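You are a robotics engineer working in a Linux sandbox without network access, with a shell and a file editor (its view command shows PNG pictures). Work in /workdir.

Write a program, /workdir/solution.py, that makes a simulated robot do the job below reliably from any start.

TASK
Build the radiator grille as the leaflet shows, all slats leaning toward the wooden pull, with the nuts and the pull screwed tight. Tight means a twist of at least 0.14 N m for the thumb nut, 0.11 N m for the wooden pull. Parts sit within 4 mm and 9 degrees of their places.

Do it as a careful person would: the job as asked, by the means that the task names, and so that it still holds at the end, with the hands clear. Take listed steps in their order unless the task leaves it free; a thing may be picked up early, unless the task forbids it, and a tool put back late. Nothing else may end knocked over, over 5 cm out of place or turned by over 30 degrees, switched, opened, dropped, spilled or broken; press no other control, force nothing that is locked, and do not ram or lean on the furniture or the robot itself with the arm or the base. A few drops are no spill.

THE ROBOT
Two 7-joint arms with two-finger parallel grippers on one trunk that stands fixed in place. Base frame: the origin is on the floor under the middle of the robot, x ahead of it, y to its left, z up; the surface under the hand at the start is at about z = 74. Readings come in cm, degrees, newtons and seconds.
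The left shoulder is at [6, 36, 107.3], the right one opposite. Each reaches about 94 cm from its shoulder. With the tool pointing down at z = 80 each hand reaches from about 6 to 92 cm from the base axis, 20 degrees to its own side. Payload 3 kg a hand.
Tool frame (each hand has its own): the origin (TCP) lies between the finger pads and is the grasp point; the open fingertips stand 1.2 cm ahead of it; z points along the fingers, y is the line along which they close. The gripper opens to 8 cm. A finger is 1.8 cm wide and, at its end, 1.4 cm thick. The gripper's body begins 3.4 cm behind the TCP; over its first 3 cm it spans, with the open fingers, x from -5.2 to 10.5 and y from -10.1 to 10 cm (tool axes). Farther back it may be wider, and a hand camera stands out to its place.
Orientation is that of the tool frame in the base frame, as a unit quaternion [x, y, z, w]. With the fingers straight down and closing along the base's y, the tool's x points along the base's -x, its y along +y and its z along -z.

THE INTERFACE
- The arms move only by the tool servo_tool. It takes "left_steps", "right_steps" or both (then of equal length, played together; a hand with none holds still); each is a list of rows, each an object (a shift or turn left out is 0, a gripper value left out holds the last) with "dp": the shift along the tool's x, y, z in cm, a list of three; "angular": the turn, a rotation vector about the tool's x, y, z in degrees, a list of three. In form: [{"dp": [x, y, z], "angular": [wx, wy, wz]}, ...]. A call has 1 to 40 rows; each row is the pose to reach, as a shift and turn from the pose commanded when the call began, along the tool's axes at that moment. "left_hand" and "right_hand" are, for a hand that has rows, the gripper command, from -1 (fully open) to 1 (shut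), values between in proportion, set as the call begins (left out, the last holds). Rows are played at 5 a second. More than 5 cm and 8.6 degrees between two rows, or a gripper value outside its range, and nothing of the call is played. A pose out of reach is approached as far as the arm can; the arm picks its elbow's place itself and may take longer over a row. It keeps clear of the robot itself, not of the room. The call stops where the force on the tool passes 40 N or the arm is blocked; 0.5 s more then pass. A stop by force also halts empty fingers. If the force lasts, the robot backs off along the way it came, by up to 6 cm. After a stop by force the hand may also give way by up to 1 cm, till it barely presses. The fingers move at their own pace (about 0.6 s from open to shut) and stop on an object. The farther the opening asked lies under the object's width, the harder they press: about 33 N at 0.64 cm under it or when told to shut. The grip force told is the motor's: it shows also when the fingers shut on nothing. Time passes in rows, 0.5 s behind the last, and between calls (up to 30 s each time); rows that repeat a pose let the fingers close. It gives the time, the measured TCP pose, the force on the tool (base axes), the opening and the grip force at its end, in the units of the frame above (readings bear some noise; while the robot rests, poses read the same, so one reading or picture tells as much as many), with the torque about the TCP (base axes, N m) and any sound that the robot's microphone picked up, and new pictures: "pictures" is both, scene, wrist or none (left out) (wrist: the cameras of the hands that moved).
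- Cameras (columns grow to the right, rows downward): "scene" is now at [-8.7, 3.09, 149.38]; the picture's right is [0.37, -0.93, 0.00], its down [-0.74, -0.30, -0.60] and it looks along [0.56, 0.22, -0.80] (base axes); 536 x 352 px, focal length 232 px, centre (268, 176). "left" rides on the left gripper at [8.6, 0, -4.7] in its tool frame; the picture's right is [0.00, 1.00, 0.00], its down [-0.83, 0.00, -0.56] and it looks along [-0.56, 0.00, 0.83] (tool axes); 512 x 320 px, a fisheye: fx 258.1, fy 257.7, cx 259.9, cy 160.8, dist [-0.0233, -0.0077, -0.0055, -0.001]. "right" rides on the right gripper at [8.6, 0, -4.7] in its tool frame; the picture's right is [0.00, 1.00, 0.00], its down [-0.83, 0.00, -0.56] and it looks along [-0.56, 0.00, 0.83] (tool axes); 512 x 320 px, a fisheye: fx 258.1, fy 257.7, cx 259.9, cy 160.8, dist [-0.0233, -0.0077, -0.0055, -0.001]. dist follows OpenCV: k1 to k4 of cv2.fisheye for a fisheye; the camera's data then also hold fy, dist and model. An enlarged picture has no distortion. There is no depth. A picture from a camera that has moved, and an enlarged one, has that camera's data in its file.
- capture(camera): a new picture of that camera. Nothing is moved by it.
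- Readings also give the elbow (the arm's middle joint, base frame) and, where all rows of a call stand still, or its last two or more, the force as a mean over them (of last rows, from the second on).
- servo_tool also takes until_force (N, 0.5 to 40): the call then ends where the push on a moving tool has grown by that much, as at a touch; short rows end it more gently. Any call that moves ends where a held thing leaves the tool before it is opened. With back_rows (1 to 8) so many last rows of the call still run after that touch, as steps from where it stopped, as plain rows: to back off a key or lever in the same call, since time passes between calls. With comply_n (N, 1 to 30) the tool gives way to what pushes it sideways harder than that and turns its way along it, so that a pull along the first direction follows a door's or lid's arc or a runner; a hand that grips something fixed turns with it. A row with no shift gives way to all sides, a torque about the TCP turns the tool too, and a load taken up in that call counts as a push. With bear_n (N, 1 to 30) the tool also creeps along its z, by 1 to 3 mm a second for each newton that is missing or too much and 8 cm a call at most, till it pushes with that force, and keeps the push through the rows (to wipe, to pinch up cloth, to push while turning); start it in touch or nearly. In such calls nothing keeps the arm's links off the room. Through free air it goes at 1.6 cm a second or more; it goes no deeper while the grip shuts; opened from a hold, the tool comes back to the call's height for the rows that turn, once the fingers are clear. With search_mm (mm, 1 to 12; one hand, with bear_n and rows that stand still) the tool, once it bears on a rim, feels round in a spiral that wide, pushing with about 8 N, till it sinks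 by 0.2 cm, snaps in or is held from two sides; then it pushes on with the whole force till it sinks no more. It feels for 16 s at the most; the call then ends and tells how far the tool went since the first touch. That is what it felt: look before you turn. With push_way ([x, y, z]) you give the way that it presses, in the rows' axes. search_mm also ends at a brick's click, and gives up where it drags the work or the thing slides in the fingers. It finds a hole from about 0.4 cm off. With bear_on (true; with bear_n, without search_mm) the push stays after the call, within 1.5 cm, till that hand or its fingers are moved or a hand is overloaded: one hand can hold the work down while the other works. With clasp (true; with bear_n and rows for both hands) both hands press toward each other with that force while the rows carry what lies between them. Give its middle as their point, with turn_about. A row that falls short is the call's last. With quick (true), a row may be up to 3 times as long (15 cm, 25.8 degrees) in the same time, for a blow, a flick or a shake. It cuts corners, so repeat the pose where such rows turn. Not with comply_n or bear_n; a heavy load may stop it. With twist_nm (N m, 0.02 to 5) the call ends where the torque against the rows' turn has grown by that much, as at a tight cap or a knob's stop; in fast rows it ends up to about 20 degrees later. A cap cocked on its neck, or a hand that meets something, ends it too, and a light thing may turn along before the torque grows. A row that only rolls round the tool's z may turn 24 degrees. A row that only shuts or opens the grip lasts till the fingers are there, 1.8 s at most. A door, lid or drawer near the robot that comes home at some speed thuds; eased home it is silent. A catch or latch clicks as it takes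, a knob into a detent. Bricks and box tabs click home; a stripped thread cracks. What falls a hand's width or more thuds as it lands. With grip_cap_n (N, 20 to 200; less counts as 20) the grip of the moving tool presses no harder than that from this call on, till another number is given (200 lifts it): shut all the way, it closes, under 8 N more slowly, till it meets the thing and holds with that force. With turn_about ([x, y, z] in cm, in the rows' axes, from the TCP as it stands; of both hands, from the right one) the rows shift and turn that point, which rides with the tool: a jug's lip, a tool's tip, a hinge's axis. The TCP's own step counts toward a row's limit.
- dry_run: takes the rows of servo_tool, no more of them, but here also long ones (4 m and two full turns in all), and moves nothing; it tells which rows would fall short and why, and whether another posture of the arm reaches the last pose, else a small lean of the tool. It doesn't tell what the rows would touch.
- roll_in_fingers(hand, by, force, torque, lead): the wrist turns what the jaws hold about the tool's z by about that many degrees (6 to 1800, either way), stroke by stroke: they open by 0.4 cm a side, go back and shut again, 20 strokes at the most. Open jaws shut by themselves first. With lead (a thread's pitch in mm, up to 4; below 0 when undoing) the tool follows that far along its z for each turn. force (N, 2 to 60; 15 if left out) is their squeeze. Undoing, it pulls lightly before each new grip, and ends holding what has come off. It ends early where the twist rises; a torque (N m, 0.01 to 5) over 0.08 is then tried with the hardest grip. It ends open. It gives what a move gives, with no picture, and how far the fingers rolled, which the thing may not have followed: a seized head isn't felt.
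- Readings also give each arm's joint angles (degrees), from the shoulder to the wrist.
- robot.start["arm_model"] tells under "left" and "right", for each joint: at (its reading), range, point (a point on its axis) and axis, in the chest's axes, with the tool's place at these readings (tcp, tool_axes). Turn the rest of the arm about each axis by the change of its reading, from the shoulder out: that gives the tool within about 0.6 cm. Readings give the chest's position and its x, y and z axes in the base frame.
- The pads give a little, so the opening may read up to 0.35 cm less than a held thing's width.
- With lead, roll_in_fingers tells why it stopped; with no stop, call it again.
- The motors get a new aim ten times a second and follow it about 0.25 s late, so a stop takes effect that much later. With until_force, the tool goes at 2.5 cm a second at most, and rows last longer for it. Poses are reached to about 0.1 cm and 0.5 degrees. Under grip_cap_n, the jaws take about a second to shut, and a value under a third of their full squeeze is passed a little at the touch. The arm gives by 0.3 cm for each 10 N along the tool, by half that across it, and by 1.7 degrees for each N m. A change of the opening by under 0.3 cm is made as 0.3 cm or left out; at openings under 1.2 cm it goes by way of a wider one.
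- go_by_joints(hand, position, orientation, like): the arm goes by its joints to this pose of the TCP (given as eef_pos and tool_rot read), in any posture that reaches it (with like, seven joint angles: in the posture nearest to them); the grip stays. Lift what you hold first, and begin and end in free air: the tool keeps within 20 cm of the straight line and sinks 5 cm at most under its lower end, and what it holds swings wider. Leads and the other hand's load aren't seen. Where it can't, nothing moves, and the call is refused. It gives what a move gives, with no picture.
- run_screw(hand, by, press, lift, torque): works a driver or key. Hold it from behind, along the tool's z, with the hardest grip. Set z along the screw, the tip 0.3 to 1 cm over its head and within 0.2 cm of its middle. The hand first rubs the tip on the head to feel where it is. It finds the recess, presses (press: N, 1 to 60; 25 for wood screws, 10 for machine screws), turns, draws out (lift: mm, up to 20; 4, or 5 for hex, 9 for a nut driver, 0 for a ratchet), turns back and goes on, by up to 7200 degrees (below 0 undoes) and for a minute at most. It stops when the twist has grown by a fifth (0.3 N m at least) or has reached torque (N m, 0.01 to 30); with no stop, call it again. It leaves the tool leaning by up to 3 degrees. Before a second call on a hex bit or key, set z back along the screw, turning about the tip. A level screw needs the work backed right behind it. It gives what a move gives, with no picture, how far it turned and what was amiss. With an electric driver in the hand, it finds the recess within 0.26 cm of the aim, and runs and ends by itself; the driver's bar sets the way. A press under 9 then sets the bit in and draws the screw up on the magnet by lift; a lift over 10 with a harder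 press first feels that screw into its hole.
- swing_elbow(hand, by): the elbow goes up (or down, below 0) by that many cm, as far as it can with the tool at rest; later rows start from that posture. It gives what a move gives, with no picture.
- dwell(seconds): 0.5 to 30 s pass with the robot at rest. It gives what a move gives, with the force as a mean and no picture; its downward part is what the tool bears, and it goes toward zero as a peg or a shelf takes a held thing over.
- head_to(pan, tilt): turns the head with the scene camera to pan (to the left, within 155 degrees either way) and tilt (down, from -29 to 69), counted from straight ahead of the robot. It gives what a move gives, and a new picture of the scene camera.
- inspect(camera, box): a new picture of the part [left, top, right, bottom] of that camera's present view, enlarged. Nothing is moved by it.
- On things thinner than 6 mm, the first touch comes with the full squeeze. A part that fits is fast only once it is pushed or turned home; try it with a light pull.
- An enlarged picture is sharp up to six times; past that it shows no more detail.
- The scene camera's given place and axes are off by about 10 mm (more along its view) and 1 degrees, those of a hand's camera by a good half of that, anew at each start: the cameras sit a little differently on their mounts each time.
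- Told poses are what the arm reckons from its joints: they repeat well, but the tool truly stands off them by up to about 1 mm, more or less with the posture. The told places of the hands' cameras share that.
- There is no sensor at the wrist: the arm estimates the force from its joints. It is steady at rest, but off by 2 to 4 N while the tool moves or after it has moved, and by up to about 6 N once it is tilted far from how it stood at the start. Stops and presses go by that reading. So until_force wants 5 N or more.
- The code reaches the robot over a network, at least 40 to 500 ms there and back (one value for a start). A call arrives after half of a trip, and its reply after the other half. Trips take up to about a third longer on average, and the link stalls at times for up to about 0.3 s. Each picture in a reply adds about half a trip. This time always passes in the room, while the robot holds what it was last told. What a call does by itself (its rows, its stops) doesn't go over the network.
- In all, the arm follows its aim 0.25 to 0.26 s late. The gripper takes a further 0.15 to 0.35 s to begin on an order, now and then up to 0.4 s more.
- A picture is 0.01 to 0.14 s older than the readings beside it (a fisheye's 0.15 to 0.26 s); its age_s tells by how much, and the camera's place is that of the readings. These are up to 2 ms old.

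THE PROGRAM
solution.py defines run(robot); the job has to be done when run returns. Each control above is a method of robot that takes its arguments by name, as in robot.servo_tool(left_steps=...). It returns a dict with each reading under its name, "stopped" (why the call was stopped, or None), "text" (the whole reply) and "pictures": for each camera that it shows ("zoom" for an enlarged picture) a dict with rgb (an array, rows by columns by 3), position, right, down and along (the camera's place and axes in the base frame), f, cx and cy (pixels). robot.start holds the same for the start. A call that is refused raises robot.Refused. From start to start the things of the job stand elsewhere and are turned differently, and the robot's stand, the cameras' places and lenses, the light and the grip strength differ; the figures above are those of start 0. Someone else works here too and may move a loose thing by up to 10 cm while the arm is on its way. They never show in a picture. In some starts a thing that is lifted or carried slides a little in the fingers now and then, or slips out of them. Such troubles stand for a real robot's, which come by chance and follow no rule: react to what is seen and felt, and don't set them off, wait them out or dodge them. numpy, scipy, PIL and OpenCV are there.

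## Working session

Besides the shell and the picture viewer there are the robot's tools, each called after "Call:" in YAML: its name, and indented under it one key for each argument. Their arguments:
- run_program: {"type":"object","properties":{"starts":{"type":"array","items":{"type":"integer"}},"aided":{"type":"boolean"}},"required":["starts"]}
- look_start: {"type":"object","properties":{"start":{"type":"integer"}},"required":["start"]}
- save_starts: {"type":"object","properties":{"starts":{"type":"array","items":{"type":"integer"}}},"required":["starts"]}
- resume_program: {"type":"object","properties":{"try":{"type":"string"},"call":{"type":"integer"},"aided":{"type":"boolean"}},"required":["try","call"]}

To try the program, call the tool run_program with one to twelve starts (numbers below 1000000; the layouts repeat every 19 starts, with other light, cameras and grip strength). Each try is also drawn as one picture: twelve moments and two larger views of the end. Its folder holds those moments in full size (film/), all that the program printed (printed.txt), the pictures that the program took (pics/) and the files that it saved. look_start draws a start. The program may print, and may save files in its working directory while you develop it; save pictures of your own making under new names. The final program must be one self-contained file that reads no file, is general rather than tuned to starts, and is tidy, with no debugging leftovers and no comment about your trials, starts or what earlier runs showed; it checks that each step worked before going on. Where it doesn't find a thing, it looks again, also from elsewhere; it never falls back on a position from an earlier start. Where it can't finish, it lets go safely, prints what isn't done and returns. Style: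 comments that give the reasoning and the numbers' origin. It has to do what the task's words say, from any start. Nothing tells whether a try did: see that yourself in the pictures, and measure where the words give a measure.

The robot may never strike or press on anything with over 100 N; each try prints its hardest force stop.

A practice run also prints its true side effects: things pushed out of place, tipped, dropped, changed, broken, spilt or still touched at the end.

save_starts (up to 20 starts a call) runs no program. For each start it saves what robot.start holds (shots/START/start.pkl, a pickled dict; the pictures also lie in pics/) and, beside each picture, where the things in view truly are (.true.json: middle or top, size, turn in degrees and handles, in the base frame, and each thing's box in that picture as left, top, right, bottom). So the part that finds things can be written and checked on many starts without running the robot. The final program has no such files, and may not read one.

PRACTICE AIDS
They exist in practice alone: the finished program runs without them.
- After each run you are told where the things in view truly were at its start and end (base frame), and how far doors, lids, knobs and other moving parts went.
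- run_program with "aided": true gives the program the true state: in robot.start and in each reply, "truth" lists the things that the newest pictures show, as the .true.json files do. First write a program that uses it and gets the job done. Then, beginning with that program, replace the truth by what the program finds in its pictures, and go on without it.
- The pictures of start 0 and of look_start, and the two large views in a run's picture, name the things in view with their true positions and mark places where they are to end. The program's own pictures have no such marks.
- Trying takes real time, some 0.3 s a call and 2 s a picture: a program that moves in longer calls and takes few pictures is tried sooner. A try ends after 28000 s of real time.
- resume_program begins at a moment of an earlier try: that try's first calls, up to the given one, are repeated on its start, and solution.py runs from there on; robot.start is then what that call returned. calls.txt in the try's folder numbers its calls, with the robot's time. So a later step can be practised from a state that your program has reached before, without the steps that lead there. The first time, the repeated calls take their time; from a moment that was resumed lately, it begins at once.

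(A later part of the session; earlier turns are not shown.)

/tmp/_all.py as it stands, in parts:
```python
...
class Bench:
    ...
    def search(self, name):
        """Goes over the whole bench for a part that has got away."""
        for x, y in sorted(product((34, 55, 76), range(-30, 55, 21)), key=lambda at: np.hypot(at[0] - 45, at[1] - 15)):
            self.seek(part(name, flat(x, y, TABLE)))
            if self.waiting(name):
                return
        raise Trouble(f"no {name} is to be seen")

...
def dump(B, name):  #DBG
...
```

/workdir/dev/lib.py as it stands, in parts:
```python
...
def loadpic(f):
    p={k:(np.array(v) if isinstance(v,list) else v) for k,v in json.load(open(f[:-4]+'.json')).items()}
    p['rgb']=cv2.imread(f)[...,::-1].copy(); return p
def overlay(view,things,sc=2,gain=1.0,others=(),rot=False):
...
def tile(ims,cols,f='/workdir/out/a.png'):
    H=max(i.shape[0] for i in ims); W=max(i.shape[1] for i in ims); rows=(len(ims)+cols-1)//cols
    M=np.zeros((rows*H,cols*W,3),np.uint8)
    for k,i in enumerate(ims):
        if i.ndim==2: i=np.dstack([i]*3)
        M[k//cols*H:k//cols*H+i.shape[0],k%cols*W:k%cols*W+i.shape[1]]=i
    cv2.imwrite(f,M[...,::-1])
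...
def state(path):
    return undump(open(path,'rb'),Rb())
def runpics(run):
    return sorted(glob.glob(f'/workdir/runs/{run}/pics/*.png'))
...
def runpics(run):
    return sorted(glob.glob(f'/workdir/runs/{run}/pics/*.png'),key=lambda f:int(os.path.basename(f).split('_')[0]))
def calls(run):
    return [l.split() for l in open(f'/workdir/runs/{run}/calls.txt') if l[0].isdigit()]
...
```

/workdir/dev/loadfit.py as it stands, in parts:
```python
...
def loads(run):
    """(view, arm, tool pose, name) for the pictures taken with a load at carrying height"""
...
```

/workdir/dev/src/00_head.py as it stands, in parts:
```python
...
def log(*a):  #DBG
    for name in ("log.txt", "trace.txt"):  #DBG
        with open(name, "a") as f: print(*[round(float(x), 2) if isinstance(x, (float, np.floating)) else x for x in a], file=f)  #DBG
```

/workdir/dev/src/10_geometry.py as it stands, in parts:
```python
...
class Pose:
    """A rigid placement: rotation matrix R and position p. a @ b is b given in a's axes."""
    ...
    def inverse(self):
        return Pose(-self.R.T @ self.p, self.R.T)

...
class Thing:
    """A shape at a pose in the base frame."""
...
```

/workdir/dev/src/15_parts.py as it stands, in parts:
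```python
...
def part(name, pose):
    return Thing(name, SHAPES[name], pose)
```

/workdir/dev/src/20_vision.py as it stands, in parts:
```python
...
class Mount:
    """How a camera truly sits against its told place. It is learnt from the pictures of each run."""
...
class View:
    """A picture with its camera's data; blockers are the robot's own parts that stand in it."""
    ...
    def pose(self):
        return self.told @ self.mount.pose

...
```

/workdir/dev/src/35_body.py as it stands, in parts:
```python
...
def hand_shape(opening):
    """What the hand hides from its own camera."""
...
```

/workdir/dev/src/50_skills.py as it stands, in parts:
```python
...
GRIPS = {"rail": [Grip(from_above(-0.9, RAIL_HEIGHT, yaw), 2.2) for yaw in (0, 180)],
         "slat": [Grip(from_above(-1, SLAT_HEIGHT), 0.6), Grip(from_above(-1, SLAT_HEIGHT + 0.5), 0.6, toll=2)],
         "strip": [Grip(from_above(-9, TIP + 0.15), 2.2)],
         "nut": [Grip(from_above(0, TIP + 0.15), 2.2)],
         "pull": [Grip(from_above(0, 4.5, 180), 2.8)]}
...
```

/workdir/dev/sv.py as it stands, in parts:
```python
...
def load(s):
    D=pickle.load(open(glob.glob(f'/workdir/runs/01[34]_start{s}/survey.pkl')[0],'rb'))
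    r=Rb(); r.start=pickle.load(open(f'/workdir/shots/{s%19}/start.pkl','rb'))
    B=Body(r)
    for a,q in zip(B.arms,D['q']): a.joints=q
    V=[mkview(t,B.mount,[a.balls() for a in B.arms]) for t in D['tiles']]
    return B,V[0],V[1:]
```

```bash
cd /workdir/dev; diff <(sed -n '/def into_slots/,/def over_studs/p' src_bak7/60_fitter.py) <(sed -n '/def into_slots/,/def over_studs/p' src/60_fitter.py); cd ../runs; grep -n -B22 -A3 'TROUBLE 598' 033_start72/log.txt | cut -c1-200
```

```text
2c2
<         """Slides a slat in along its lean, as far as the fingers have room; the last bit it slides by itself."""
---
>         """Slides a slat in along its lean, and lifts it by as much as the fingers need to open."""
4c4
<         for attempt in range(3):
---
>         for _ in range(3):
6,7d5
<             early = next((back for back in np.arange(0.1, 1.0, 0.1)
<                           if bench.clearance(goal.moved(z=-back), arm.grip.opening, [slat]) > 0.3), 1.0)
9,11c7,16
<             short = arm.feel(goal.moved(z=-early), TOUCH, 0.3)
<             log("  early", early, "short", short)  #DBG
<             if short < 0.25:
---
>             short = self.bear(arm, goal)
>             log("  short", short)  #DBG
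>             if 0.12 < short < 1.2:  # the frame's lips leave its ends 0.17 cm of play, and one may stand on a lip
>                 arm.servo([arm.aim.moved(x, 0, 0.1) for x in 0.4 * np.sin(np.arange(1, 13) * np.pi / 6)])
>                 short = self.bear(arm, goal)
>                 log("  shaken", short)  #DBG
>             if short < 0.3:
>                 early = next((back for back in np.arange(max(short, 0.1), 0.7, 0.1)
>                               if bench.clearance(goal.moved(z=-back), arm.grip.opening, [slat]) > 0.3), 0.7)
>                 arm.slide(goal.moved(z=-early))
15a21,26
> 
>     @staticmethod
>     def bear(arm, goal):
>         """Advances along the tool's z to a touch, or a little past the goal. Returns how far short of that it is."""
>         arm.feel(goal.moved(z=0.25), TOUCH, 0.3)
>         return -goal.local(arm.pose.p)[2]
104-  short 0.14
105-  shaken 0.14
106-  confirm 2 0.89 [-0.07  0.06 -0.02] 0.38 off 0.14
107-choose left slat [47.   57.04 74.6 ] -76 place [57.59 14.89 76.1 ] 2 cost 4.35
108-  sight slat 0.99 [47.29 57.2  74.6 ] 104.53 moved [0.33 0.26]
109-  sight slat 0.97 [47.29 57.2  74.6 ] 104.52 moved [0.01 0.01]
110-  load 1.0 0.81 frame moved [0.03 0.01] 0.03 slid [ 0.08 -0.14 -0.05] [ 0.02  0.39 -0.11]
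111-   [servo_tool 567s] stopped in row 17 (left hand): the force on the tool changed by as much as was asked; the commanded pose now lies on the row's line, as far along as the tool got
112-  short 0.37
113-   [servo_tool 572s] stopped in row 3 (left hand): the force on the tool changed by as much as was asked; the commanded pose now lies on the row's line, as far along as the tool got
114-  shaken 0.36
115-  load 0.96 0.74 frame moved [-0.07  0.03] -0.03 slid [-0.   -0.04 -0.13] [ 0.04 -0.65  0.01]
116-   [servo_tool 579s] stopped in row 17 (left hand): the force on the tool changed by as much as was asked; the commanded pose now lies on the row's line, as far along as the tool got
117-  short 0.5
118-   [servo_tool 584s] stopped in row 3 (left hand): the force on the tool changed by as much as was asked; the commanded pose now lies on the row's line, as far along as the tool got
119-  shaken 0.45
120-  load 0.97 0.75 frame moved [-0.09 -0.03] -0.23 slid [-0.02  0.01  0.03] [ 0.04 -0.67  0.11]
121-   [servo_tool 592s] stopped in row 17 (left hand): the force on the tool changed by as much as was asked; the commanded pose now lies on the row's line, as far along as the tool got
122-  short 0.42
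123-   [servo_tool 596s] stopped in row 4 (left hand): the force on the tool changed by as much as was asked; the commanded pose now lies on the row's line, as far along as the tool got
124-  shaken 0.38
125-  load 0.95 0.73 frame moved [-0.09  0.  ] -0.16 slid [ 0.01 -0.03 -0.19] [ 0.07 -0.35 -0.01]
126:TROUBLE 598.3 the slat stays 0.4 cm short of its place
127-set down slat [54.   -8.   74.03] 0.23 tool z [-0.02 -0.   -1.  ] cost 0.3 2
128-   [servo_tool 611s] stopped in row 10 (left hand): the force on the tool changed by as much as was asked; the commanded pose now lies on the row's line, as far along as the tool got
129-survey: grille 0.94 [56.94 24.44 74.  ] -88.37
```

```bash
cd /workdir/runs; cat > /tmp/an.py <<'E'
import re,sys,glob
for d in sorted(glob.glob(sys.argv[1])):
    out=[];k=None;cum=0;ty=0;cy=0
    for l in open(d+'/log.txt'):
        if l.startswith(('choose','somehow')):
            k=l.split()[2];cum=0;ty=0;cy=0
            if k=='slat': out.append('|')
        if k!='slat':continue
        m=re.search(r'slid \[(.*?)\] \[(.*?)\]',l)
        if m:
            a=[float(x) for x in m[1].split()];b=[float(x) for x in m[2].split()];cum+=a[2];ty+=b[1];cy+=a[1]
        if l.startswith('  short'): out.append('%.2f/z%+.2f'%(float(l.split()[1])+cum,cum))
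        if l.startswith('  shaken'): out.append('(%.2f)'%(float(l.split()[1])+cum))
        if 'TROUBLE' in l: out.append('T')
    print(d[-2:],' '.join(out))
E
python3 /tmp/an.py '033_start*'; grep -n -A22 -m1 'choose left slat' 033_start79/log.txt | cut -c1-170; grep -n -B12 -A3 'TROUBLE 231' 033_start75/log.txt | cut -c1-170
```

```text
70 | 0.01/z-0.07 | -0.05/z+0.00 | 0.35/z+0.11 (0.32) | 0.43/z+0.32 | 2.52/z-0.20 -0.08/z-0.12 | 0.31/z+0.03 (0.29) | 0.01/z-0.16 (-0.02) | -0.03/z-0.10 | T | 0.08/z+0.07 | -0.08/z-0.06 | T | T | -0.04/z-0.01
71 | -0.03/z-0.10 | -0.04/z-0.25 (-0.07) | -0.03/z-0.26 (-0.05) | -0.03/z-0.10 | -0.02/z-0.12 | -0.02/z-0.24 (-0.05) | -0.01/z-0.26 (-0.05) | -0.02/z-0.24 (-0.04) | -0.02/z-0.23 (-0.06) | 0.04/z-0.04 | 0.01/z-0.07
72 | 0.02/z-0.15 (0.01) | 0.07/z-0.12 (0.02) | 0.08/z-0.18 (0.04) | 0.01/z-0.16 (0.01) | 0.06/z-0.17 (0.05) | 0.06/z-0.21 (0.04) | 0.04/z-0.11 (0.03) | 0.01/z-0.12 (-0.01) | 0.01/z-0.13 (0.01) | 0.32/z-0.05 (0.31) 0.32/z-0.18 (0.27) 0.27/z-0.15 (0.23) T | 0.51/z+0.27 (0.49) T | -0.12/z-0.06 | 0.53/z+0.15 (0.50) 0.47/z+0.18 (0.46)
73 | -0.05/z-0.09 | 0.01/z-0.09 | 0.03/z-0.17 (-0.01) | 0.00/z-0.06 | 0.00/z-0.13 (-0.04) | 0.02/z-0.07 | -0.04/z-0.08 | 0.00/z-0.03 | 0.02/z-0.06 | -0.01/z-0.03 | -0.02/z-0.23 (-0.02)
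74 | -0.03/z-0.06 | -0.03/z-0.08 | 0.08/z-0.01 | -0.01/z-0.08 | 0.03/z-0.06 | -0.02/z-0.10 | -0.02/z-0.09 | 0.48/z+0.02 (0.06) | 0.48/z+0.26 (0.19) | 0.01/z-0.06 | -0.01/z-0.07
75 | -0.03/z+0.03 | 0.49/z+0.24 (0.46) T | 0.43/z-0.29 (0.38) -0.17/z-0.20 | 0.06/z+0.26 | 0.63/z-0.20 (0.59) 0.63/z-0.15 (0.63) 0.62/z-0.33 (0.59) T | 0.51/z+0.10 (0.41) 0.46/z+0.18 (0.37) | -0.01/z-0.26 (-0.03) | 0.01/z+0.17 | -0.07/z+0.00 | -0.01/z-0.09 | 0.52/z-0.15 (0.51) -0.08/z+0.00 | 0.04/z+0.31 | -0.17/z-0.23
76 | -0.01/z-0.25 (-0.05) | -0.01/z-0.03 | 0.00/z-0.04 | 0.11/z+0.22 | -0.05/z-0.06 | -0.04/z-0.11 | -0.10/z-0.16 | -0.07/z-0.17 | -0.06/z-0.22 (-0.08) | -0.04/z-0.14 | -0.01/z+0.12
77 | 0.03/z+0.12 | 0.04/z+0.06 | 0.03/z+0.12 | 0.04/z-0.12 (0.00) | 0.53/z+0.16 (0.02) | 0.58/z+0.15 (0.06) | 0.02/z+0.16 | 0.55/z+0.02 (0.43) -0.08/z+0.01 | 1.20/z-0.18 0.04/z-0.27 (0.05) 0.05/z-0.10 (0.06) | 0.00/z-0.21 (0.02) | 0.08/z+0.03
78 | -0.04/z-0.22 (-0.05) | -0.12/z-0.39 (-0.13) | -0.08/z-0.17 | -0.03/z-0.21 (-0.05) | 0.06/z-0.09 (0.01) | -0.06/z-0.35 (-0.07) | -0.06/z-0.38 (-0.10) | 0.11/z-0.06 (0.06) | -0.07/z-0.31 (-0.09) | -0.07/z-0.10 | -0.08/z-0.35 (-0.07)
79 | 0.78/z+0.20 (0.75) 0.72/z+0.23 (0.69) 0.71/z+0.23 (0.68) T | 0.04/z-0.20 (0.03) | 0.41/z+0.10 (0.35) | 0.03/z-0.25 (0.01) | -0.03/z-0.31 (0.03) 0.01/z-0.44 (-0.01) -0.02/z-0.44 (-0.04) T | 0.06/z+0.00 | T | 0.01/z-0.24 (0.03) | 0.27/z-0.02 (0.26) | 0.23/z+0.41 | 0.08/z-0.08 (0.06) T | 0.04/z-0.05 | 0.09/z-0.06 (0.02) | 0.03/z+0.01
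80 | -0.21/z-0.37 (-0.23) | -0.14/z-0.38 (-0.16) | -0.04/z-0.18 (-0.11) | -0.12/z-0.37 (-0.14) | -0.11/z-0.40 (-0.14) | -0.02/z-0.16 (-0.05) | -0.16/z-0.40 (-0.12) | -0.08/z-0.17 | -0.06/z-0.10 | -0.11/z-0.11 | -0.07/z-0.02
81 | 0.01/z-0.08 | -0.02/z-0.06 | 0.03/z-0.04 | 0.01/z-0.11 (-0.03) | -0.01/z-0.19 (-0.01) | 0.10/z+0.24 | 0.06/z+0.17 | 0.19/z+0.14 | 0.07/z+0.19 | 0.04/z+0.25 | 0.01/z-0.17 (0.00)
46:choose left slat [64.26 47.11 74.6 ] -82 place [55.42 25.88 76.1 ] -1 cost 2.16
47-  sight slat 1.0 [64.27 47.05 74.6 ] 98.41 moved [0.06 0.4 ]
48-  sight slat 0.97 [64.27 47.05 74.6 ] 98.38 moved [0.   0.02]
49-  load 0.91 0.91 frame moved [0.07 0.19] -0.0 slid [ 0.1  -0.15  0.2 ] [-0.05  2.45 -0.09]
50-   [servo_tool 326s] stopped in row 16 (left hand): the force on the tool changed by as much as was asked; the commanded pose now lies on the row's line, as far along 
51-  short 0.58
52-   [servo_tool 331s] stopped in row 3 (left hand): the force on the tool changed by as much as was asked; the commanded pose now lies on the row's line, as far along a
53-  shaken 0.55
54-  load 1.0 0.88 frame moved [-0.14 -0.07] 0.39 slid [-0.05  0.02  0.03] [-0.05 -1.03 -0.17]
55-   [servo_tool 339s] stopped in row 17 (left hand): the force on the tool changed by as much as was asked; the commanded pose now lies on the row's line, as far along 
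56-  short 0.49
57-   [servo_tool 343s] stopped in row 4 (left hand): the force on the tool changed by as much as was asked; the commanded pose now lies on the row's line, as far along a
58-  shaken 0.46
59-  load 0.97 0.78 frame moved [-0.13 -0.01] 0.04 slid [-0.01 -0.01  0.  ] [-0.04 -0.52 -0.08]
60-   [servo_tool 351s] stopped in row 17 (left hand): the force on the tool changed by as much as was asked; the commanded pose now lies on the row's line, as far along 
61-  short 0.48
62-   [servo_tool 356s] stopped in row 4 (left hand): the force on the tool changed by as much as was asked; the commanded pose now lies on the row's line, as far along a
63-  shaken 0.45
64-  load 0.97 0.73 frame moved [-0.06 -0.08] 0.31 slid [-0.04  0.03 -0.02] [-0.03 -0.46 -0.04]
65-TROUBLE 358.3 the slat stays 0.5 cm short of its place
66-set down slat [40.    1.99 74.04] 90.26 tool z [-0.  0. -1.] cost 2.36 2
67-   [servo_tool 369s] stopped in row 11 (left hand): the force on the tool changed by as much as was asked; the commanded pose now lies on the row's line, as far along 
68-survey: grille 0.96 [55.09 12.38 74.  ] -90.01
34-  load 0.81 0.83 frame moved [-0.08 -0.11] 0.38 slid [ 0.02 -0.07  0.03] [ 0.   -0.43  0.06]
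35-  short -0.06
36-  confirm 2 0.74 [ 0.12  0.04 -0.01] 1.45 off 0.14
37-choose left slat [71.52 46.19 74.6 ] -95 place [57.83 26.34 76.1 ] 2 cost 4.67
38-  sight slat 0.99 [71.52 46.09 74.6 ] 85.21 moved [0.11 0.23]
39-  sight slat 0.9 [71.53 46.12 74.6 ] 85.11 moved [0.04 0.11]
40-  load 0.97 0.88 frame moved [-0.01 -0.04] -0.08 slid [ 0.65 -0.1   0.24] [0.01 2.16 0.55]
41-   [servo_tool 218s] stopped in row 18 (left hand): the force on the tool changed by as much as was asked; the commanded pose now lies on the row's line, as far along 
42-  short 0.25
43-   [servo_tool 222s] stopped in row 3 (left hand): the force on the tool changed by as much as was asked; the commanded pose now lies on the row's line, as far along a
44-  shaken 0.22
45-  confirm 2 0.65 [ 0.29 -0.01  0.39] 4.3 off 1.04
46:TROUBLE 231.3 the slat doesn't sit in its place
47-survey: grille 0.95 [58.25 15.38 74.  ] -88.66
48-survey: gone []
49-seek 1 slat from [57.93 25.48 77.53] found [57.11 25.31 77.58] up [-0.06  0.51  0.86] [0.63 0.88 0.71 0.99] sure 0.62
```

```bash
cd /workdir/runs; cat > /tmp/an.py <<'E'
import re,sys,glob
for d in sorted(glob.glob(sys.argv[1])):
    out=[];k=None
    for l in open(d+'/log.txt'):
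        if l.startswith(('choose','somehow')):
            k=l.split()[2];cum=0;ty=0;cx=0
            if k=='slat': out.append('\n   ')
        if k!='slat':continue
        m=re.search(r'load (\S+) .*slid \[(.*?)\] \[(.*?)\]',l)
        if m:
            a=[float(x) for x in m[2].split()];b=[float(x) for x in m[3].split()];cum+=a[2];ty+=b[1];cx+=a[0]
            out.append('[s%s x%+.2f z%+.2f t%+.1f]'%(m[1],cx,cum,ty))
        if l.startswith('  short'): out.append('%.2f'%(float(l.split()[1])+cum))
        if l.startswith('  shaken'): out.append('(%.2f)'%(float(l.split()[1])+cum))
        m=re.search(r'confirm 2 (\S+) \[(.*?)\]',l)
        if m: out.append('y%+.2f'%float(m[2].split()[1]))
        if 'TROUBLE' in l: out.append('T')
    print(d[-2:],' '.join(out))
E
python3 /tmp/an.py '033_start7[24579]'; python3 /tmp/an.py '033_start8[01]'
```

```text
72 
    [s0.98 x+0.07 z-0.15 t-0.3] 0.02 (0.01) y+0.04 
    [s0.96 x+0.13 z-0.12 t-0.3] 0.07 (0.02) y+0.07 
    [s0.97 x+0.11 z-0.18 t-0.1] 0.08 (0.04) y+0.05 
    [s0.97 x+0.07 z-0.16 t-0.1] 0.01 (0.01) y+0.10 
    [s0.99 x+0.08 z-0.17 t-0.1] 0.06 (0.05) y+0.14 
    [s1.0 x+0.09 z-0.21 t-0.2] 0.06 (0.04) y+0.09 
    [s0.97 x+0.04 z-0.11 t-0.2] 0.04 (0.03) y+0.11 
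    [s0.98 x+0.10 z-0.12 t-0.5] 0.01 (-0.01) y+0.05 
    [s0.99 x+0.04 z-0.13 t-0.2] 0.01 (0.01) y+0.06 
    [s1.0 x+0.08 z-0.05 t+0.4] 0.32 (0.31) [s0.96 x+0.08 z-0.18 t-0.3] 0.32 (0.27) [s0.97 x+0.06 z-0.15 t-0.9] 0.27 (0.23) [s0.95 x+0.07 z-0.34 t-1.3] T 
    [s0.96 x+0.70 z+0.27 t+6.6] 0.51 (0.49) y+0.40 T 
    [s0.96 x-0.18 z-0.06 t-0.1] -0.12 y-0.09 
    [s0.97 x+0.10 z+0.15 t+2.1] 0.53 (0.50) [s0.96 x+0.07 z+0.18 t+0.9] 0.47 (0.46) y+0.17
74 
    [s1.0 x+0.08 z-0.06 t+0.1] -0.03 y+0.09 
    [s0.98 x+0.09 z-0.08 t+0.1] -0.03 y-0.05 
    [s1.0 x+0.36 z-0.01 t+4.2] 0.08 y-0.07 
    [s1.0 x+0.04 z-0.08 t+0.3] -0.01 y+0.10 
    [s0.98 x+0.08 z-0.06 t+0.2] 0.03 y+0.05 
    [s0.98 x+0.08 z-0.10 t+0.3] -0.02 y+0.12 
    [s1.0 x+0.08 z-0.09 t+0.1] -0.02 y+0.05 
    [s1.0 x+0.38 z+0.02 t+4.7] 0.48 (0.06) y+0.15 
    [s0.91 x+0.42 z+0.26 t+5.1] 0.48 (0.19) y+0.16 
    [s1.0 x+0.06 z-0.06 t+0.3] 0.01 y+0.05 
    [s1.0 x+0.09 z-0.07 t+0.3] -0.01 y+0.09
75 
    [s0.81 x+0.02 z+0.03 t-0.4] -0.03 y+0.04 
    [s0.97 x+0.65 z+0.24 t+2.2] 0.49 (0.46) y-0.01 T 
    [s0.86 x+0.51 z-0.29 t-2.4] 0.43 (0.38) [s0.98 x-0.12 z-0.20 t-6.1] -0.17 y-0.03 
    [s0.94 x+0.00 z+0.26 t+0.6] 0.06 y-0.02 
    [s0.98 x+0.45 z-0.20 t-2.3] 0.63 (0.59) [s0.95 x+0.72 z-0.15 t-3.1] 0.63 (0.63) [s0.95 x+0.63 z-0.33 t-6.6] 0.62 (0.59) [s0.95 x+0.75 z-0.16 t-9.7] T 
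    [s0.85 x+0.62 z+0.10 t+8.0] 0.51 (0.41) [s0.95 x+0.73 z+0.18 t+7.0] 0.46 (0.37) y-0.09 
    [s0.78 x-0.19 z-0.26 t-3.3] -0.01 (-0.03) y+0.21 
    [s0.88 x-0.16 z+0.17 t-0.6] 0.01 y+0.07 
    [s0.94 x-0.11 z+0.00 t-0.3] -0.07 y-0.04 
    [s0.77 x+0.04 z-0.09 t-0.3] -0.01 y+0.03 
    [s0.79 x+0.63 z-0.15 t+1.7] 0.52 (0.51) [s0.94 x-0.03 z+0.00 t-1.5] -0.08 y+0.08 
    [s0.9 x+0.07 z+0.31 t+0.8] 0.04 y-0.18 
    [s0.89 x+0.03 z-0.23 t+0.4] -0.17 y-0.08
77 
    [s0.98 x+0.09 z+0.12 t+0.2] 0.03 y+0.09 
    [s0.87 x-0.12 z+0.06 t-0.2] 0.04 y+0.11 
    [s0.83 x+0.05 z+0.12 t-0.3] 0.03 y+0.09 
    [s0.87 x+0.10 z-0.12 t-0.8] 0.04 (0.00) y+0.12 
    [s0.86 x+0.59 z+0.16 t-0.0] 0.53 (0.02) y-0.04 
    [s0.82 x+0.58 z+0.15 t-0.4] 0.58 (0.06) y+0.01 
    [s0.85 x+0.10 z+0.16 t-0.6] 0.02 y+0.06 
    [s0.91 x+0.54 z+0.02 t-2.3] 0.55 (0.43) [s0.97 x-0.03 z+0.01 t-4.8] -0.08 y-0.03 
    [s0.84 x+0.52 z-0.18 t-2.7] 1.20 [s0.91 x+0.04 z-0.27 t-3.2] 0.04 (0.05) [s0.93 x+0.05 z-0.10 t-2.5] 0.05 (0.06) y+0.12 
    [s0.9 x+0.06 z-0.21 t-0.8] 0.00 (0.02) y+0.05 
    [s0.88 x-0.08 z+0.03 t-0.3] 0.08 y+0.02
79 
    [s0.91 x+0.10 z+0.20 t+2.5] 0.78 (0.75) [s1.0 x+0.05 z+0.23 t+1.4] 0.72 (0.69) [s0.97 x+0.04 z+0.23 t+0.9] 0.71 (0.68) [s0.97 x+0.00 z+0.21 t+0.4] T 
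    [s1.0 x-0.13 z-0.20 t-0.7] 0.04 (0.03) y+0.18 
    [s0.95 x+0.01 z+0.10 t+0.5] 0.41 (0.35) y+0.09 
    [s0.98 x+0.04 z-0.25 t-0.2] 0.03 (0.01) y+0.03 
    [s1.0 x+0.01 z-0.31 t-0.1] -0.03 (0.03) [s0.95 x+0.02 z-0.44 t-0.5] 0.01 (-0.01) [s0.98 x+0.03 z-0.44 t-0.6] -0.02 (-0.04) [s0.98 x+0.01 z-0.47 t-0.7] T 
    [s0.97 x-0.18 z+0.00 t-0.2] 0.06 y+0.02 
    T 
    [s0.97 x+0.03 z-0.24 t-0.3] 0.01 (0.03) y+0.11 
    [s0.98 x+0.05 z-0.02 t+0.5] 0.27 (0.26) y+0.05 
    [s0.99 x-0.03 z+0.41 t+0.6] 0.23 y+0.14 
    [s1.0 x+0.00 z-0.08 t-0.3] 0.08 (0.06) y+0.54 T 
    [s0.98 x-0.18 z-0.05 t-0.3] 0.04 y+0.07 
    [s0.88 x-0.01 z-0.06 t-0.2] 0.09 (0.02) y-0.11 
    [s0.97 x-0.02 z-0.03 t+0.2] [s1.0 x-0.11 z+0.01 t+0.3] 0.03 y-0.03
80 
    [s0.98 x-0.08 z-0.37 t-4.5] -0.21 (-0.23) y+0.16 
    [s1.0 x-0.09 z-0.38 t-4.3] -0.14 (-0.16) y+0.13 
    [s0.91 x-0.07 z-0.18 t+0.6] -0.04 (-0.11) y+0.02 
    [s0.98 x-0.07 z-0.37 t-4.4] -0.12 (-0.14) y+0.09 
    [s1.0 x-0.04 z-0.40 t-4.3] -0.11 (-0.14) y+0.10 
    [s0.96 x-0.06 z-0.16 t+0.4] -0.02 (-0.05) y+0.09 
    [s1.0 x-0.09 z-0.40 t-4.7] -0.16 (-0.12) y+0.10 
    [s0.98 x-0.07 z-0.17 t+0.4] -0.08 y+0.04 
    [s1.0 x-0.07 z-0.10 t+0.4] -0.06 y+0.08 
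    [s0.98 x-0.04 z-0.11 t+0.6] -0.11 y-0.13 
    [s0.98 x-0.11 z-0.02 t+0.1] -0.07 y-0.06
81 
    [s0.97 x+0.05 z-0.08 t-0.2] 0.01 y-0.09 
    [s0.97 x+0.08 z-0.06 t-0.0] -0.02 y+0.04 
    [s0.98 x+0.09 z-0.04 t+0.3] 0.03 y+0.05 
    [s0.97 x+0.07 z-0.11 t-0.0] 0.01 (-0.03) y+0.04 
    [s1.0 x+0.04 z-0.19 t+0.2] -0.01 (-0.01) y+0.13 
    [s0.92 x+0.15 z+0.24 t+1.0] 0.10 y+0.06 
    [s0.95 x+0.00 z+0.17 t+0.8] 0.06 y+0.07 
    [s0.93 x+0.01 z+0.14 t+0.7] 0.19 y+0.02 
    [s0.98 x-0.05 z+0.19 t+0.8] 0.07 y+0.06 
    [s0.91 x-0.03 z+0.25 t+0.8] 0.04 y+0.17 
    [s0.95 x+0.23 z-0.17 t+0.3] 0.01 (0.00) y+0.13
```

```bash
cd /workdir/runs; grep -B9 -A12 'TROUBLE 920' 033_start79/log.txt | cut -c1-170; echo; grep -B30 -A14 'TROUBLE 1637' 033_start70/log.txt | cut -c1-170; echo;  grep -B8 -A8 'TROUBLE 1035' 033_start70/log.txt | cut -c1-170;  grep -B8 -A8 'TROUBLE 711' 033_start81/log.txt | cut -c1-170; cat ../dev/lib.py | head -90
```

```text
choose left slat [40.56 43.77 74.6 ] -82 place [54.55  8.05 76.1 ] 1 cost 9.1
  sight slat 0.99 [40.45 43.63 74.6 ] 98.48 moved [0.18 0.45]
  sight slat 1.0 [40.45 43.66 74.6 ] 98.41 moved [0.03 0.07]
  load 1.0 0.84 frame moved [0.01 0.09] 0.05 slid [-0.   -0.15 -0.08] [ 0.   -0.33 -0.18]
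   [servo_tool 906s] stopped in row 20 (left hand): the force on the tool changed by as much as was asked; the commanded pose now lies on the row's line, as far along as 
  short 0.16
   [servo_tool 911s] stopped in row 2 (left hand): the force on the tool changed by as much as was asked; the commanded pose now lies on the row's line, as far along as t
  shaken 0.14
  confirm 2 0.79 [0.07 0.54 0.34] 0.67 off 0.67
TROUBLE 920.7 the slat doesn't sit in its place
survey: grille 0.95 [54.53 12.72 74.  ] -89.34
survey: gone []
seek 6 slat from [54.98  7.42 77.48] found [54.52  7.44 77.12] up [-0.    0.5   0.87] [0.61 0.94 0.7  0.94] sure 0.64
  confirm 4 0.94 [-0.04  0.05 -0.02] 0.24 off 0.09
counted in slat 0.0
choose left slat [37.58 43.35 74.6 ] 98 place [54.5  5.4 76.1] 1 cost 8.94
  sight slat 1.0 [37.39 43.17 74.6 ] -81.51 moved [0.26 0.46]
  sight slat 0.89 [37.42 43.16 74.6 ] -81.51 moved [0.03 0.  ]
  load 0.98 0.83 frame moved [-0.02  0.15] -0.06 slid [-0.18 -0.08 -0.05] [-0.03 -0.28 -0.15]
  short 0.09
  confirm 2 0.88 [-0.08  0.07  0.12] 0.22 off 0.17
choose left slat [34.65 42.97 74.6 ] 98 place [54.5   2.89 76.1 ] -179 cost 11.47

  turns 5.8 stroke 170.0 1248.1
   [roll_in_fingers 1344s] fingers rolled: 170.0 | strokes: 2
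   [roll_in_fingers 1356s] fingers rolled: 170.0 | strokes: 2
   [roll_in_fingers 1378s] fingers rolled: 150.0 | strokes: 3 | stopped: the twist at the wrist rose to the torque asked for
  confirm 1 0.82 [ 0.03 -0.03 -0.08] 0.09 off 0.02
  confirm 2 0.79 [-0.04  0.08  0.05] 1.63 off 0.07
choose left nut [ 60.1  -20.69  74.  ] -1 place [70.11 33.59 79.2 ] -89 cost 1.28
  sight nut 0.97 [ 59.67 -20.31  74.  ] 178.56 moved [0.58 0.93]
  sight nut 1.0 [ 59.63 -20.3   74.  ] 178.56 moved [0.04 0.  ]
  load 0.97 0.92 frame moved [0.09 0.27] -0.01 slid [-0.09 -0.09 -0.04] [ 0.   -0.12  0.  ]
   [servo_tool 1427s] stopped in row 11 (left hand): the force on the tool changed by as much as was asked; the commanded pose now lies on the row's line, as far along as
  short 0.05 [ 0.7 -0.5  2.6]
  confirm 1 0.95 [ 0.09 -0.02 -0.02] 0.11 off 0.05
  turns 5.8 stroke 170.0 1443.9
   [roll_in_fingers 1539s] fingers rolled: 170.0 | strokes: 2
   [roll_in_fingers 1552s] fingers rolled: 170.0 | strokes: 2
   [roll_in_fingers 1571s] fingers rolled: 129.0 | strokes: 3 | stopped: the twist at the wrist rose to the torque asked for
  confirm 1 0.87 [-0.02 -0.06 -0.03] 0.36 off 0.03
choose left nut [ 51.46 -18.77  74.  ] -148 place [55.36 33.61 79.2 ] -89 cost 1.33
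  sight nut 1.0 [ 51.11 -18.38  74.  ] 29.3 moved [0.52 2.23]
  sight nut 0.99 [ 51.13 -18.38  74.  ] 29.3 moved [0.02 0.  ]
  load 0.98 0.81 frame moved [0.08 0.05] 0.01 slid [ 0.06 -0.07 -0.02] [ 0.   0.1 -0. ]
   [servo_tool 1607s] stopped in row 9 (left hand): the force on the tool changed by as much as was asked; the commanded pose now lies on the row's line, as far along as 
  short 0.63 [1.4 0.1 2.4]
   [servo_tool 1615s] stopped in row 7 (left hand): the force on the tool changed by as much as was asked; the commanded pose now lies on the row's line, as far along as 
  short 0.28 [0.5 0.  2. ]
   [servo_tool 1623s] stopped in row 6 (left hand): the force on the tool changed by as much as was asked; the commanded pose now lies on the row's line, as far along as 
  short 0.28 [ 0.1  0.  -0.1]
   [servo_tool 1631s] stopped in row 5 (left hand): the force on the tool changed by as much as was asked; the commanded pose now lies on the row's line, as far along as 
  short 0.27 [-1.1 -1.3  1.5]
TROUBLE 1637.1 the nut doesn't go onto its stud
set down nut [48.   -0.   74.11] -0.14 tool z [-0.  0. -1.] cost 1.47 2
   [servo_tool 1648s] stopped in row 10 (left hand): the force on the tool changed by as much as was asked; the commanded pose now lies on the row's line, as far along as
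survey: grille 0.92 [63.   17.39 74.  ] 90.57
survey: gone []
  sight stand 0.93 [ 59.57 -10.4   74.  ] 0.31 moved [0.05 0.07]
seek 6 nut from [48.   0.  74.6] found [48.03  0.04 74.6 ] up [-0.  0.  1.] [0.57 0.8  0.77 0.85] sure 0.57
choose left nut [48.03  0.04 74.  ] -168 place [55.25 33.78 79.2 ] -89 cost 1.4
  sight nut 1.0 [47.98  0.07 74.  ] 13.21 moved [0.06 1.15]
  sight nut 0.2 [47.7   0.05 74.  ] 13.21 moved [0.27 0.  ]
TROUBLE 1700.0 the nut isn't where it was seen
survey: grille 0.92 [63.   17.39 74.  ] 90.56
survey: gone [('nut', array([48.,  0., 75.]))]
  sight stand 0.94 [ 59.57 -10.4   74.  ] 0.28 moved [0.   0.03]
seek 7 nut from [47.98  0.07 74.6 ] found [50.93  4.27 74.6 ] up [-0.  0.  1.] [0.57 0.81 0.73 0.61] sure 0.46

  confirm 2 0.8 [-0.02 -0.03  0.05] 0.93 off 0.17
choose right strip [ 59.84 -13.44  75.2 ] 0 place [55.5  17.55 78.4 ] -89 cost 5.19
  sight strip 0.99 [ 59.57 -13.29  75.2 ] -179.71 moved [0.31 0.02]
  sight strip 0.98 [ 59.61 -13.25  75.2 ] -179.7 moved [0.06 0.01]
  load 0.99 0.86 frame moved [ 0.17 -0.11] 0.04 slid [-0.06 -0.08  0.  ] [ 0.   -0.03 -0.11]
  load 0.99 1 frame moved [0. 0.] 0.0 slid [ 0.   -0.01  0.1 ] [-0.    0.44 -0.07]
  ends [-1.41 -1.19] [ 0.3 -0.3  1. ]
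  short -0.02 [-0.8 -1.3  5.1]
TROUBLE 1035.8 the right hand can't reach [55. 29. 88.]
survey: grille 0.79 [63.03 17.48 74.  ] 90.96
survey: gone []
seek 4 strip from [55.76 17.44 78.7 ] found [55.53 17.59 78.86] up [-0. -0.  1.] [ inf 0.96 0.56 0.86] sure 0.5
  confirm 4 0.96 [-0.02 -0.04  0.06] 0.51 off 0.08
counted in strip 0.0
choose right strip [59.6  -7.69 75.2 ] -180 place [70.3  17.82 78.4 ] -89 cost 5.25
  sight strip 0.98 [59.59 -7.95 75.2 ] 0.27 moved [0.27 0.01]
  sight strip 1.0 [59.61 -7.98 75.2 ] 0.27 moved [0.03 0.  ]
  confirm 2 0.95 [ 0.1  -0.04 -0.01] 1.13 off 0.17
choose right strip [ 49.64 -17.64  75.2 ] 1 place [65.01 12.78 78.4 ] -80 cost 5.36
  sight strip 0.92 [ 49.47 -17.62  75.2 ] -178.85 moved [0.17 0.09]
  sight strip 1.0 [ 49.46 -17.62  75.2 ] -178.94 moved [0.01 0.1 ]
  load 1.0 0.93 frame moved [0.   0.05] 0.1 slid [0.09 0.14 0.07] [-0.    0.43 -0.3 ]
  load 0.98 1 frame moved [0. 0.] 0.0 slid [-0.14  0.   -0.02] [-0.   -0.12  0.09]
  ends [-1.31 -1.36] [ 0.2 -1.5 -1.1]
  short 0.0 [-0.5 -1.7  3.6]
TROUBLE 711.5 the right hand can't reach [63. 25. 88.]
survey: grille 0.74 [57.74 11.59 74.  ] 100.02
survey: grille 0.54 [56.29 11.35 74.  ] 100.03
survey: grille 0.61 [58.49 11.74 74.  ] 100.06
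survey: grille 0.43 [55.29 11.6  74.  ] 100.91
survey: grille 0.44 [56.86  8.23 74.  ] 100.15
survey: grille 0.51 [59.15  8.04 74.  ] 100.07
survey: grille 0.44 [55.73  8.03 74.  ] 100.12
survey: grille 0.42 [55.63 15.05 74.  ] 100.07
import glob, json, pickle, os
_src=''.join(open(f).read() for f in sorted(glob.glob('/workdir/dev/src/*.py')))
open('/tmp/_all.py','w').write(_src)
exec(compile(_src,'/tmp/_all.py','exec'))
np.set_printoptions(precision=3,suppress=True,linewidth=170)
def loadpic(f):
    p={k:(np.array(v) if isinstance(v,list) else v) for k,v in json.load(open(f[:-4]+'.json')).items()}
    p['rgb']=cv2.imread(f)[...,::-1].copy(); return p
def overlay(view,things,sc=2,gain=1.0,others=(),rot=False):
    im=(255*np.clip(view.rgb*gain/255.,0,1)**0.7).astype(np.uint8)
    im=cv2.resize(im,None,fx=sc,fy=sc,interpolation=cv2.INTER_CUBIC)
    for t in things:
        e=Edges(view,t,[o for o in (*things,*others) if o is not t])
        if not len(e.points): continue
        px=view.project(t.pose.at(e.points))
        for u in (px+0.5)*sc-0.5:
            cv2.circle(im,(int(round(u[0]*8)),int(round(u[1]*8))),6,(0,255,255),-1,cv2.LINE_AA,3)
    return im[::-1,::-1].copy() if rot else im
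def plane(view,pose,ur,vr,s,gain=1,grid=1):
    us=np.arange(ur[0],ur[1]-1e-6,1/s); vs=np.arange(vr[1],vr[0]+1e-6,-1/s)
    P=np.stack([*np.meshgrid(us,vs),np.zeros((len(vs),len(us)))],-1)
    im=cv2.remap(view.rgb,view.project(pose.at(P)).astype(np.float32),None,cv2.INTER_CUBIC)
    im=(255*np.clip(im/255.*gain,0,1)**0.7).astype(np.uint8).copy()
    if grid:
        for u in np.arange(np.ceil(ur[0]/grid)*grid,ur[1],grid):
            x=int(round((u-ur[0])*s)); cv2.line(im,(x,0),(x,8),(255,255,0),1); cv2.putText(im,'%g'%u,(x+1,20),0,0.4,(255,255,0),1)
            for v in np.arange(np.ceil(vr[0]/grid)*grid,vr[1],grid):
                y=int(round((vr[1]-v)*s)); cv2.circle(im,(x,y),1,(0,255,255),-1)
        for v in np.arange(np.ceil(vr[0]/grid)*grid,vr[1],grid):
            y=int(round((vr[1]-v)*s)); cv2.putText(im,'%g'%v,(1,y),0,0.4,(255,255,0),1)
    return im
def tile(ims,cols,f='/workdir/out/a.png'):
    H=max(i.shape[0] for i in ims); W=max(i.shape[1] for i in ims); rows=(len(ims)+cols-1)//cols
    M=np.zeros((rows*H,cols*W,3),np.uint8)
    for k,i in enumerate(ims):
        if i.ndim==2: i=np.dstack([i]*3)
        M[k//cols*H:k//cols*H+i.shape[0],k%cols*W:k%cols*W+i.shape[1]]=i
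    cv2.imwrite(f,M[...,::-1])
class Rb: pass
def state(path):
    return undump(open(path,'rb'),Rb())
def runpics(run):
    return sorted(glob.glob(f'/workdir/runs/{run}/pics/*.png'))
def plot(B,f='/workdir/out/a.png',s=8):
    im=np.full((80*s,125*s,3),255,np.uint8)
    def dots(p,c,r):
        for x,y in p[:,:2]: cv2.circle(im,(int((80-y)*s),int((95-x)*s)),r,c,-1)
    dots(B.clutter,(0,0,255),2)
    for t in B.things: dots(t.pose.at(t.shape.points) if len(t.shape.points) else corners_of([t]),(0,0,0),0)
    cv2.imwrite(f,im)
def sceneviews(run,F,k=1):
    """k-th overview of a run"""
    V=[];fs=[f for f in runpics(run) if 'zoom' in f]
    for f in fs:
        P=loadpic(f)
        if P['position'][2]>140: V.append(View(P,F.body.mount,[a.at_home for a in F.body.arms]))
    return V[4*k:4*k+4] if k>=0 else V[-4:]
def runpics(run):
    return sorted(glob.glob(f'/workdir/runs/{run}/pics/*.png'),key=lambda f:int(os.path.basename(f).split('_')[0]))
def calls(run):
    return [l.split() for l in open(f'/workdir/runs/{run}/calls.txt') if l[0].isdigit()]
def picat(run,t0,t1):
    """pictures taken between two clock times: (time, file)"""
    C=[c for c in calls(run) if c[3] in('inspect','capture','head_to')]
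    fs=[f for f in runpics(run) if not os.path.basename(f).startswith('000')]
    return [(float(c[1]),f) for c,f in zip(C,fs) if t0<=float(c[1])<=t1]
def pk(run,pre='t'):
    return sorted(glob.glob(f'/workdir/runs/{run}/{pre}[0-9]*.pkl'),key=lambda f:int(os.path.basename(f)[1:-4]))
```

```bash
cd /workdir/dev; sed -n 1,60p ../runs/033_start77/calls.txt | cut -c1-100 | sed -n '1,3p'; ./r <<'E'
import re
out=[]
for s in range(70,82):
    run=f'033_start{s}'
    F=state(pk(run,'s')[0])
    C=calls(run); fs=[f for f in runpics(run) if not os.path.basename(f).startswith('000')]
    P=[i for i,c in enumerate(C) if c[3] in('inspect','capture','head_to')]
    n=0
    for i,f in zip(P,fs):
        if C[i][3]!='capture': continue
        side='left' if 'left' in f else 'right'
        arm=getattr(F.body,side); p=json.load(open(f[:-4]+'.json'))
        axes=np.column_stack([p['right'],p['down'],p['along']])
        tool=Pose(p['position'],Rotation.from_matrix(axes).as_matrix())@arm.told_camera.inverse()
        tilt=np.degrees(np.arccos(-tool.R[2,2]))
        if 24<tilt<36 and abs(tool.R[2,0])<0.12 and abs(tool.p[2]-88)<0.3 and C[i-2][3]=='go_by_joints':
            out.append(dict(run=run,f=f,t=float(C[i][1]),tool=(tool.p,tool.R),mount=(arm.mount.pose.p,arm.mount.pose.R))); n+=1
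    print(run,n)
pickle.dump(out,open('/tmp/loads.pkl','wb'))
ims=[]
for o in [o for o in out if o['run'].endswith('77')][3:7]+[o for o in out if o['run'].endswith('80')][1:3]:
    m=Mount(0,0); m.pose=Pose(*o['mount']); tool=Pose(*o['tool'])
    v=View(loadpic(o['f']),m,[Thing('hand',hand_shape(0.5),tool)])
    t=part('slat',tool@GRIPS['slat'][0].pose.inverse())
    im=overlay(v,[t],3,1.3); ims.append(im[:,600:960])
tile(ims,6)
E
```

```text
1 1.7 s go_by_joints
2 3.4 s go_by_joints
3 4.5 s head_to
033_start70 11
033_start71 11
033_start72 13
033_start73 11
033_start74 11
033_start75 13
033_start76 11
033_start77 11
033_start78 11
033_start79 13
033_start80 11
033_start81 11
```

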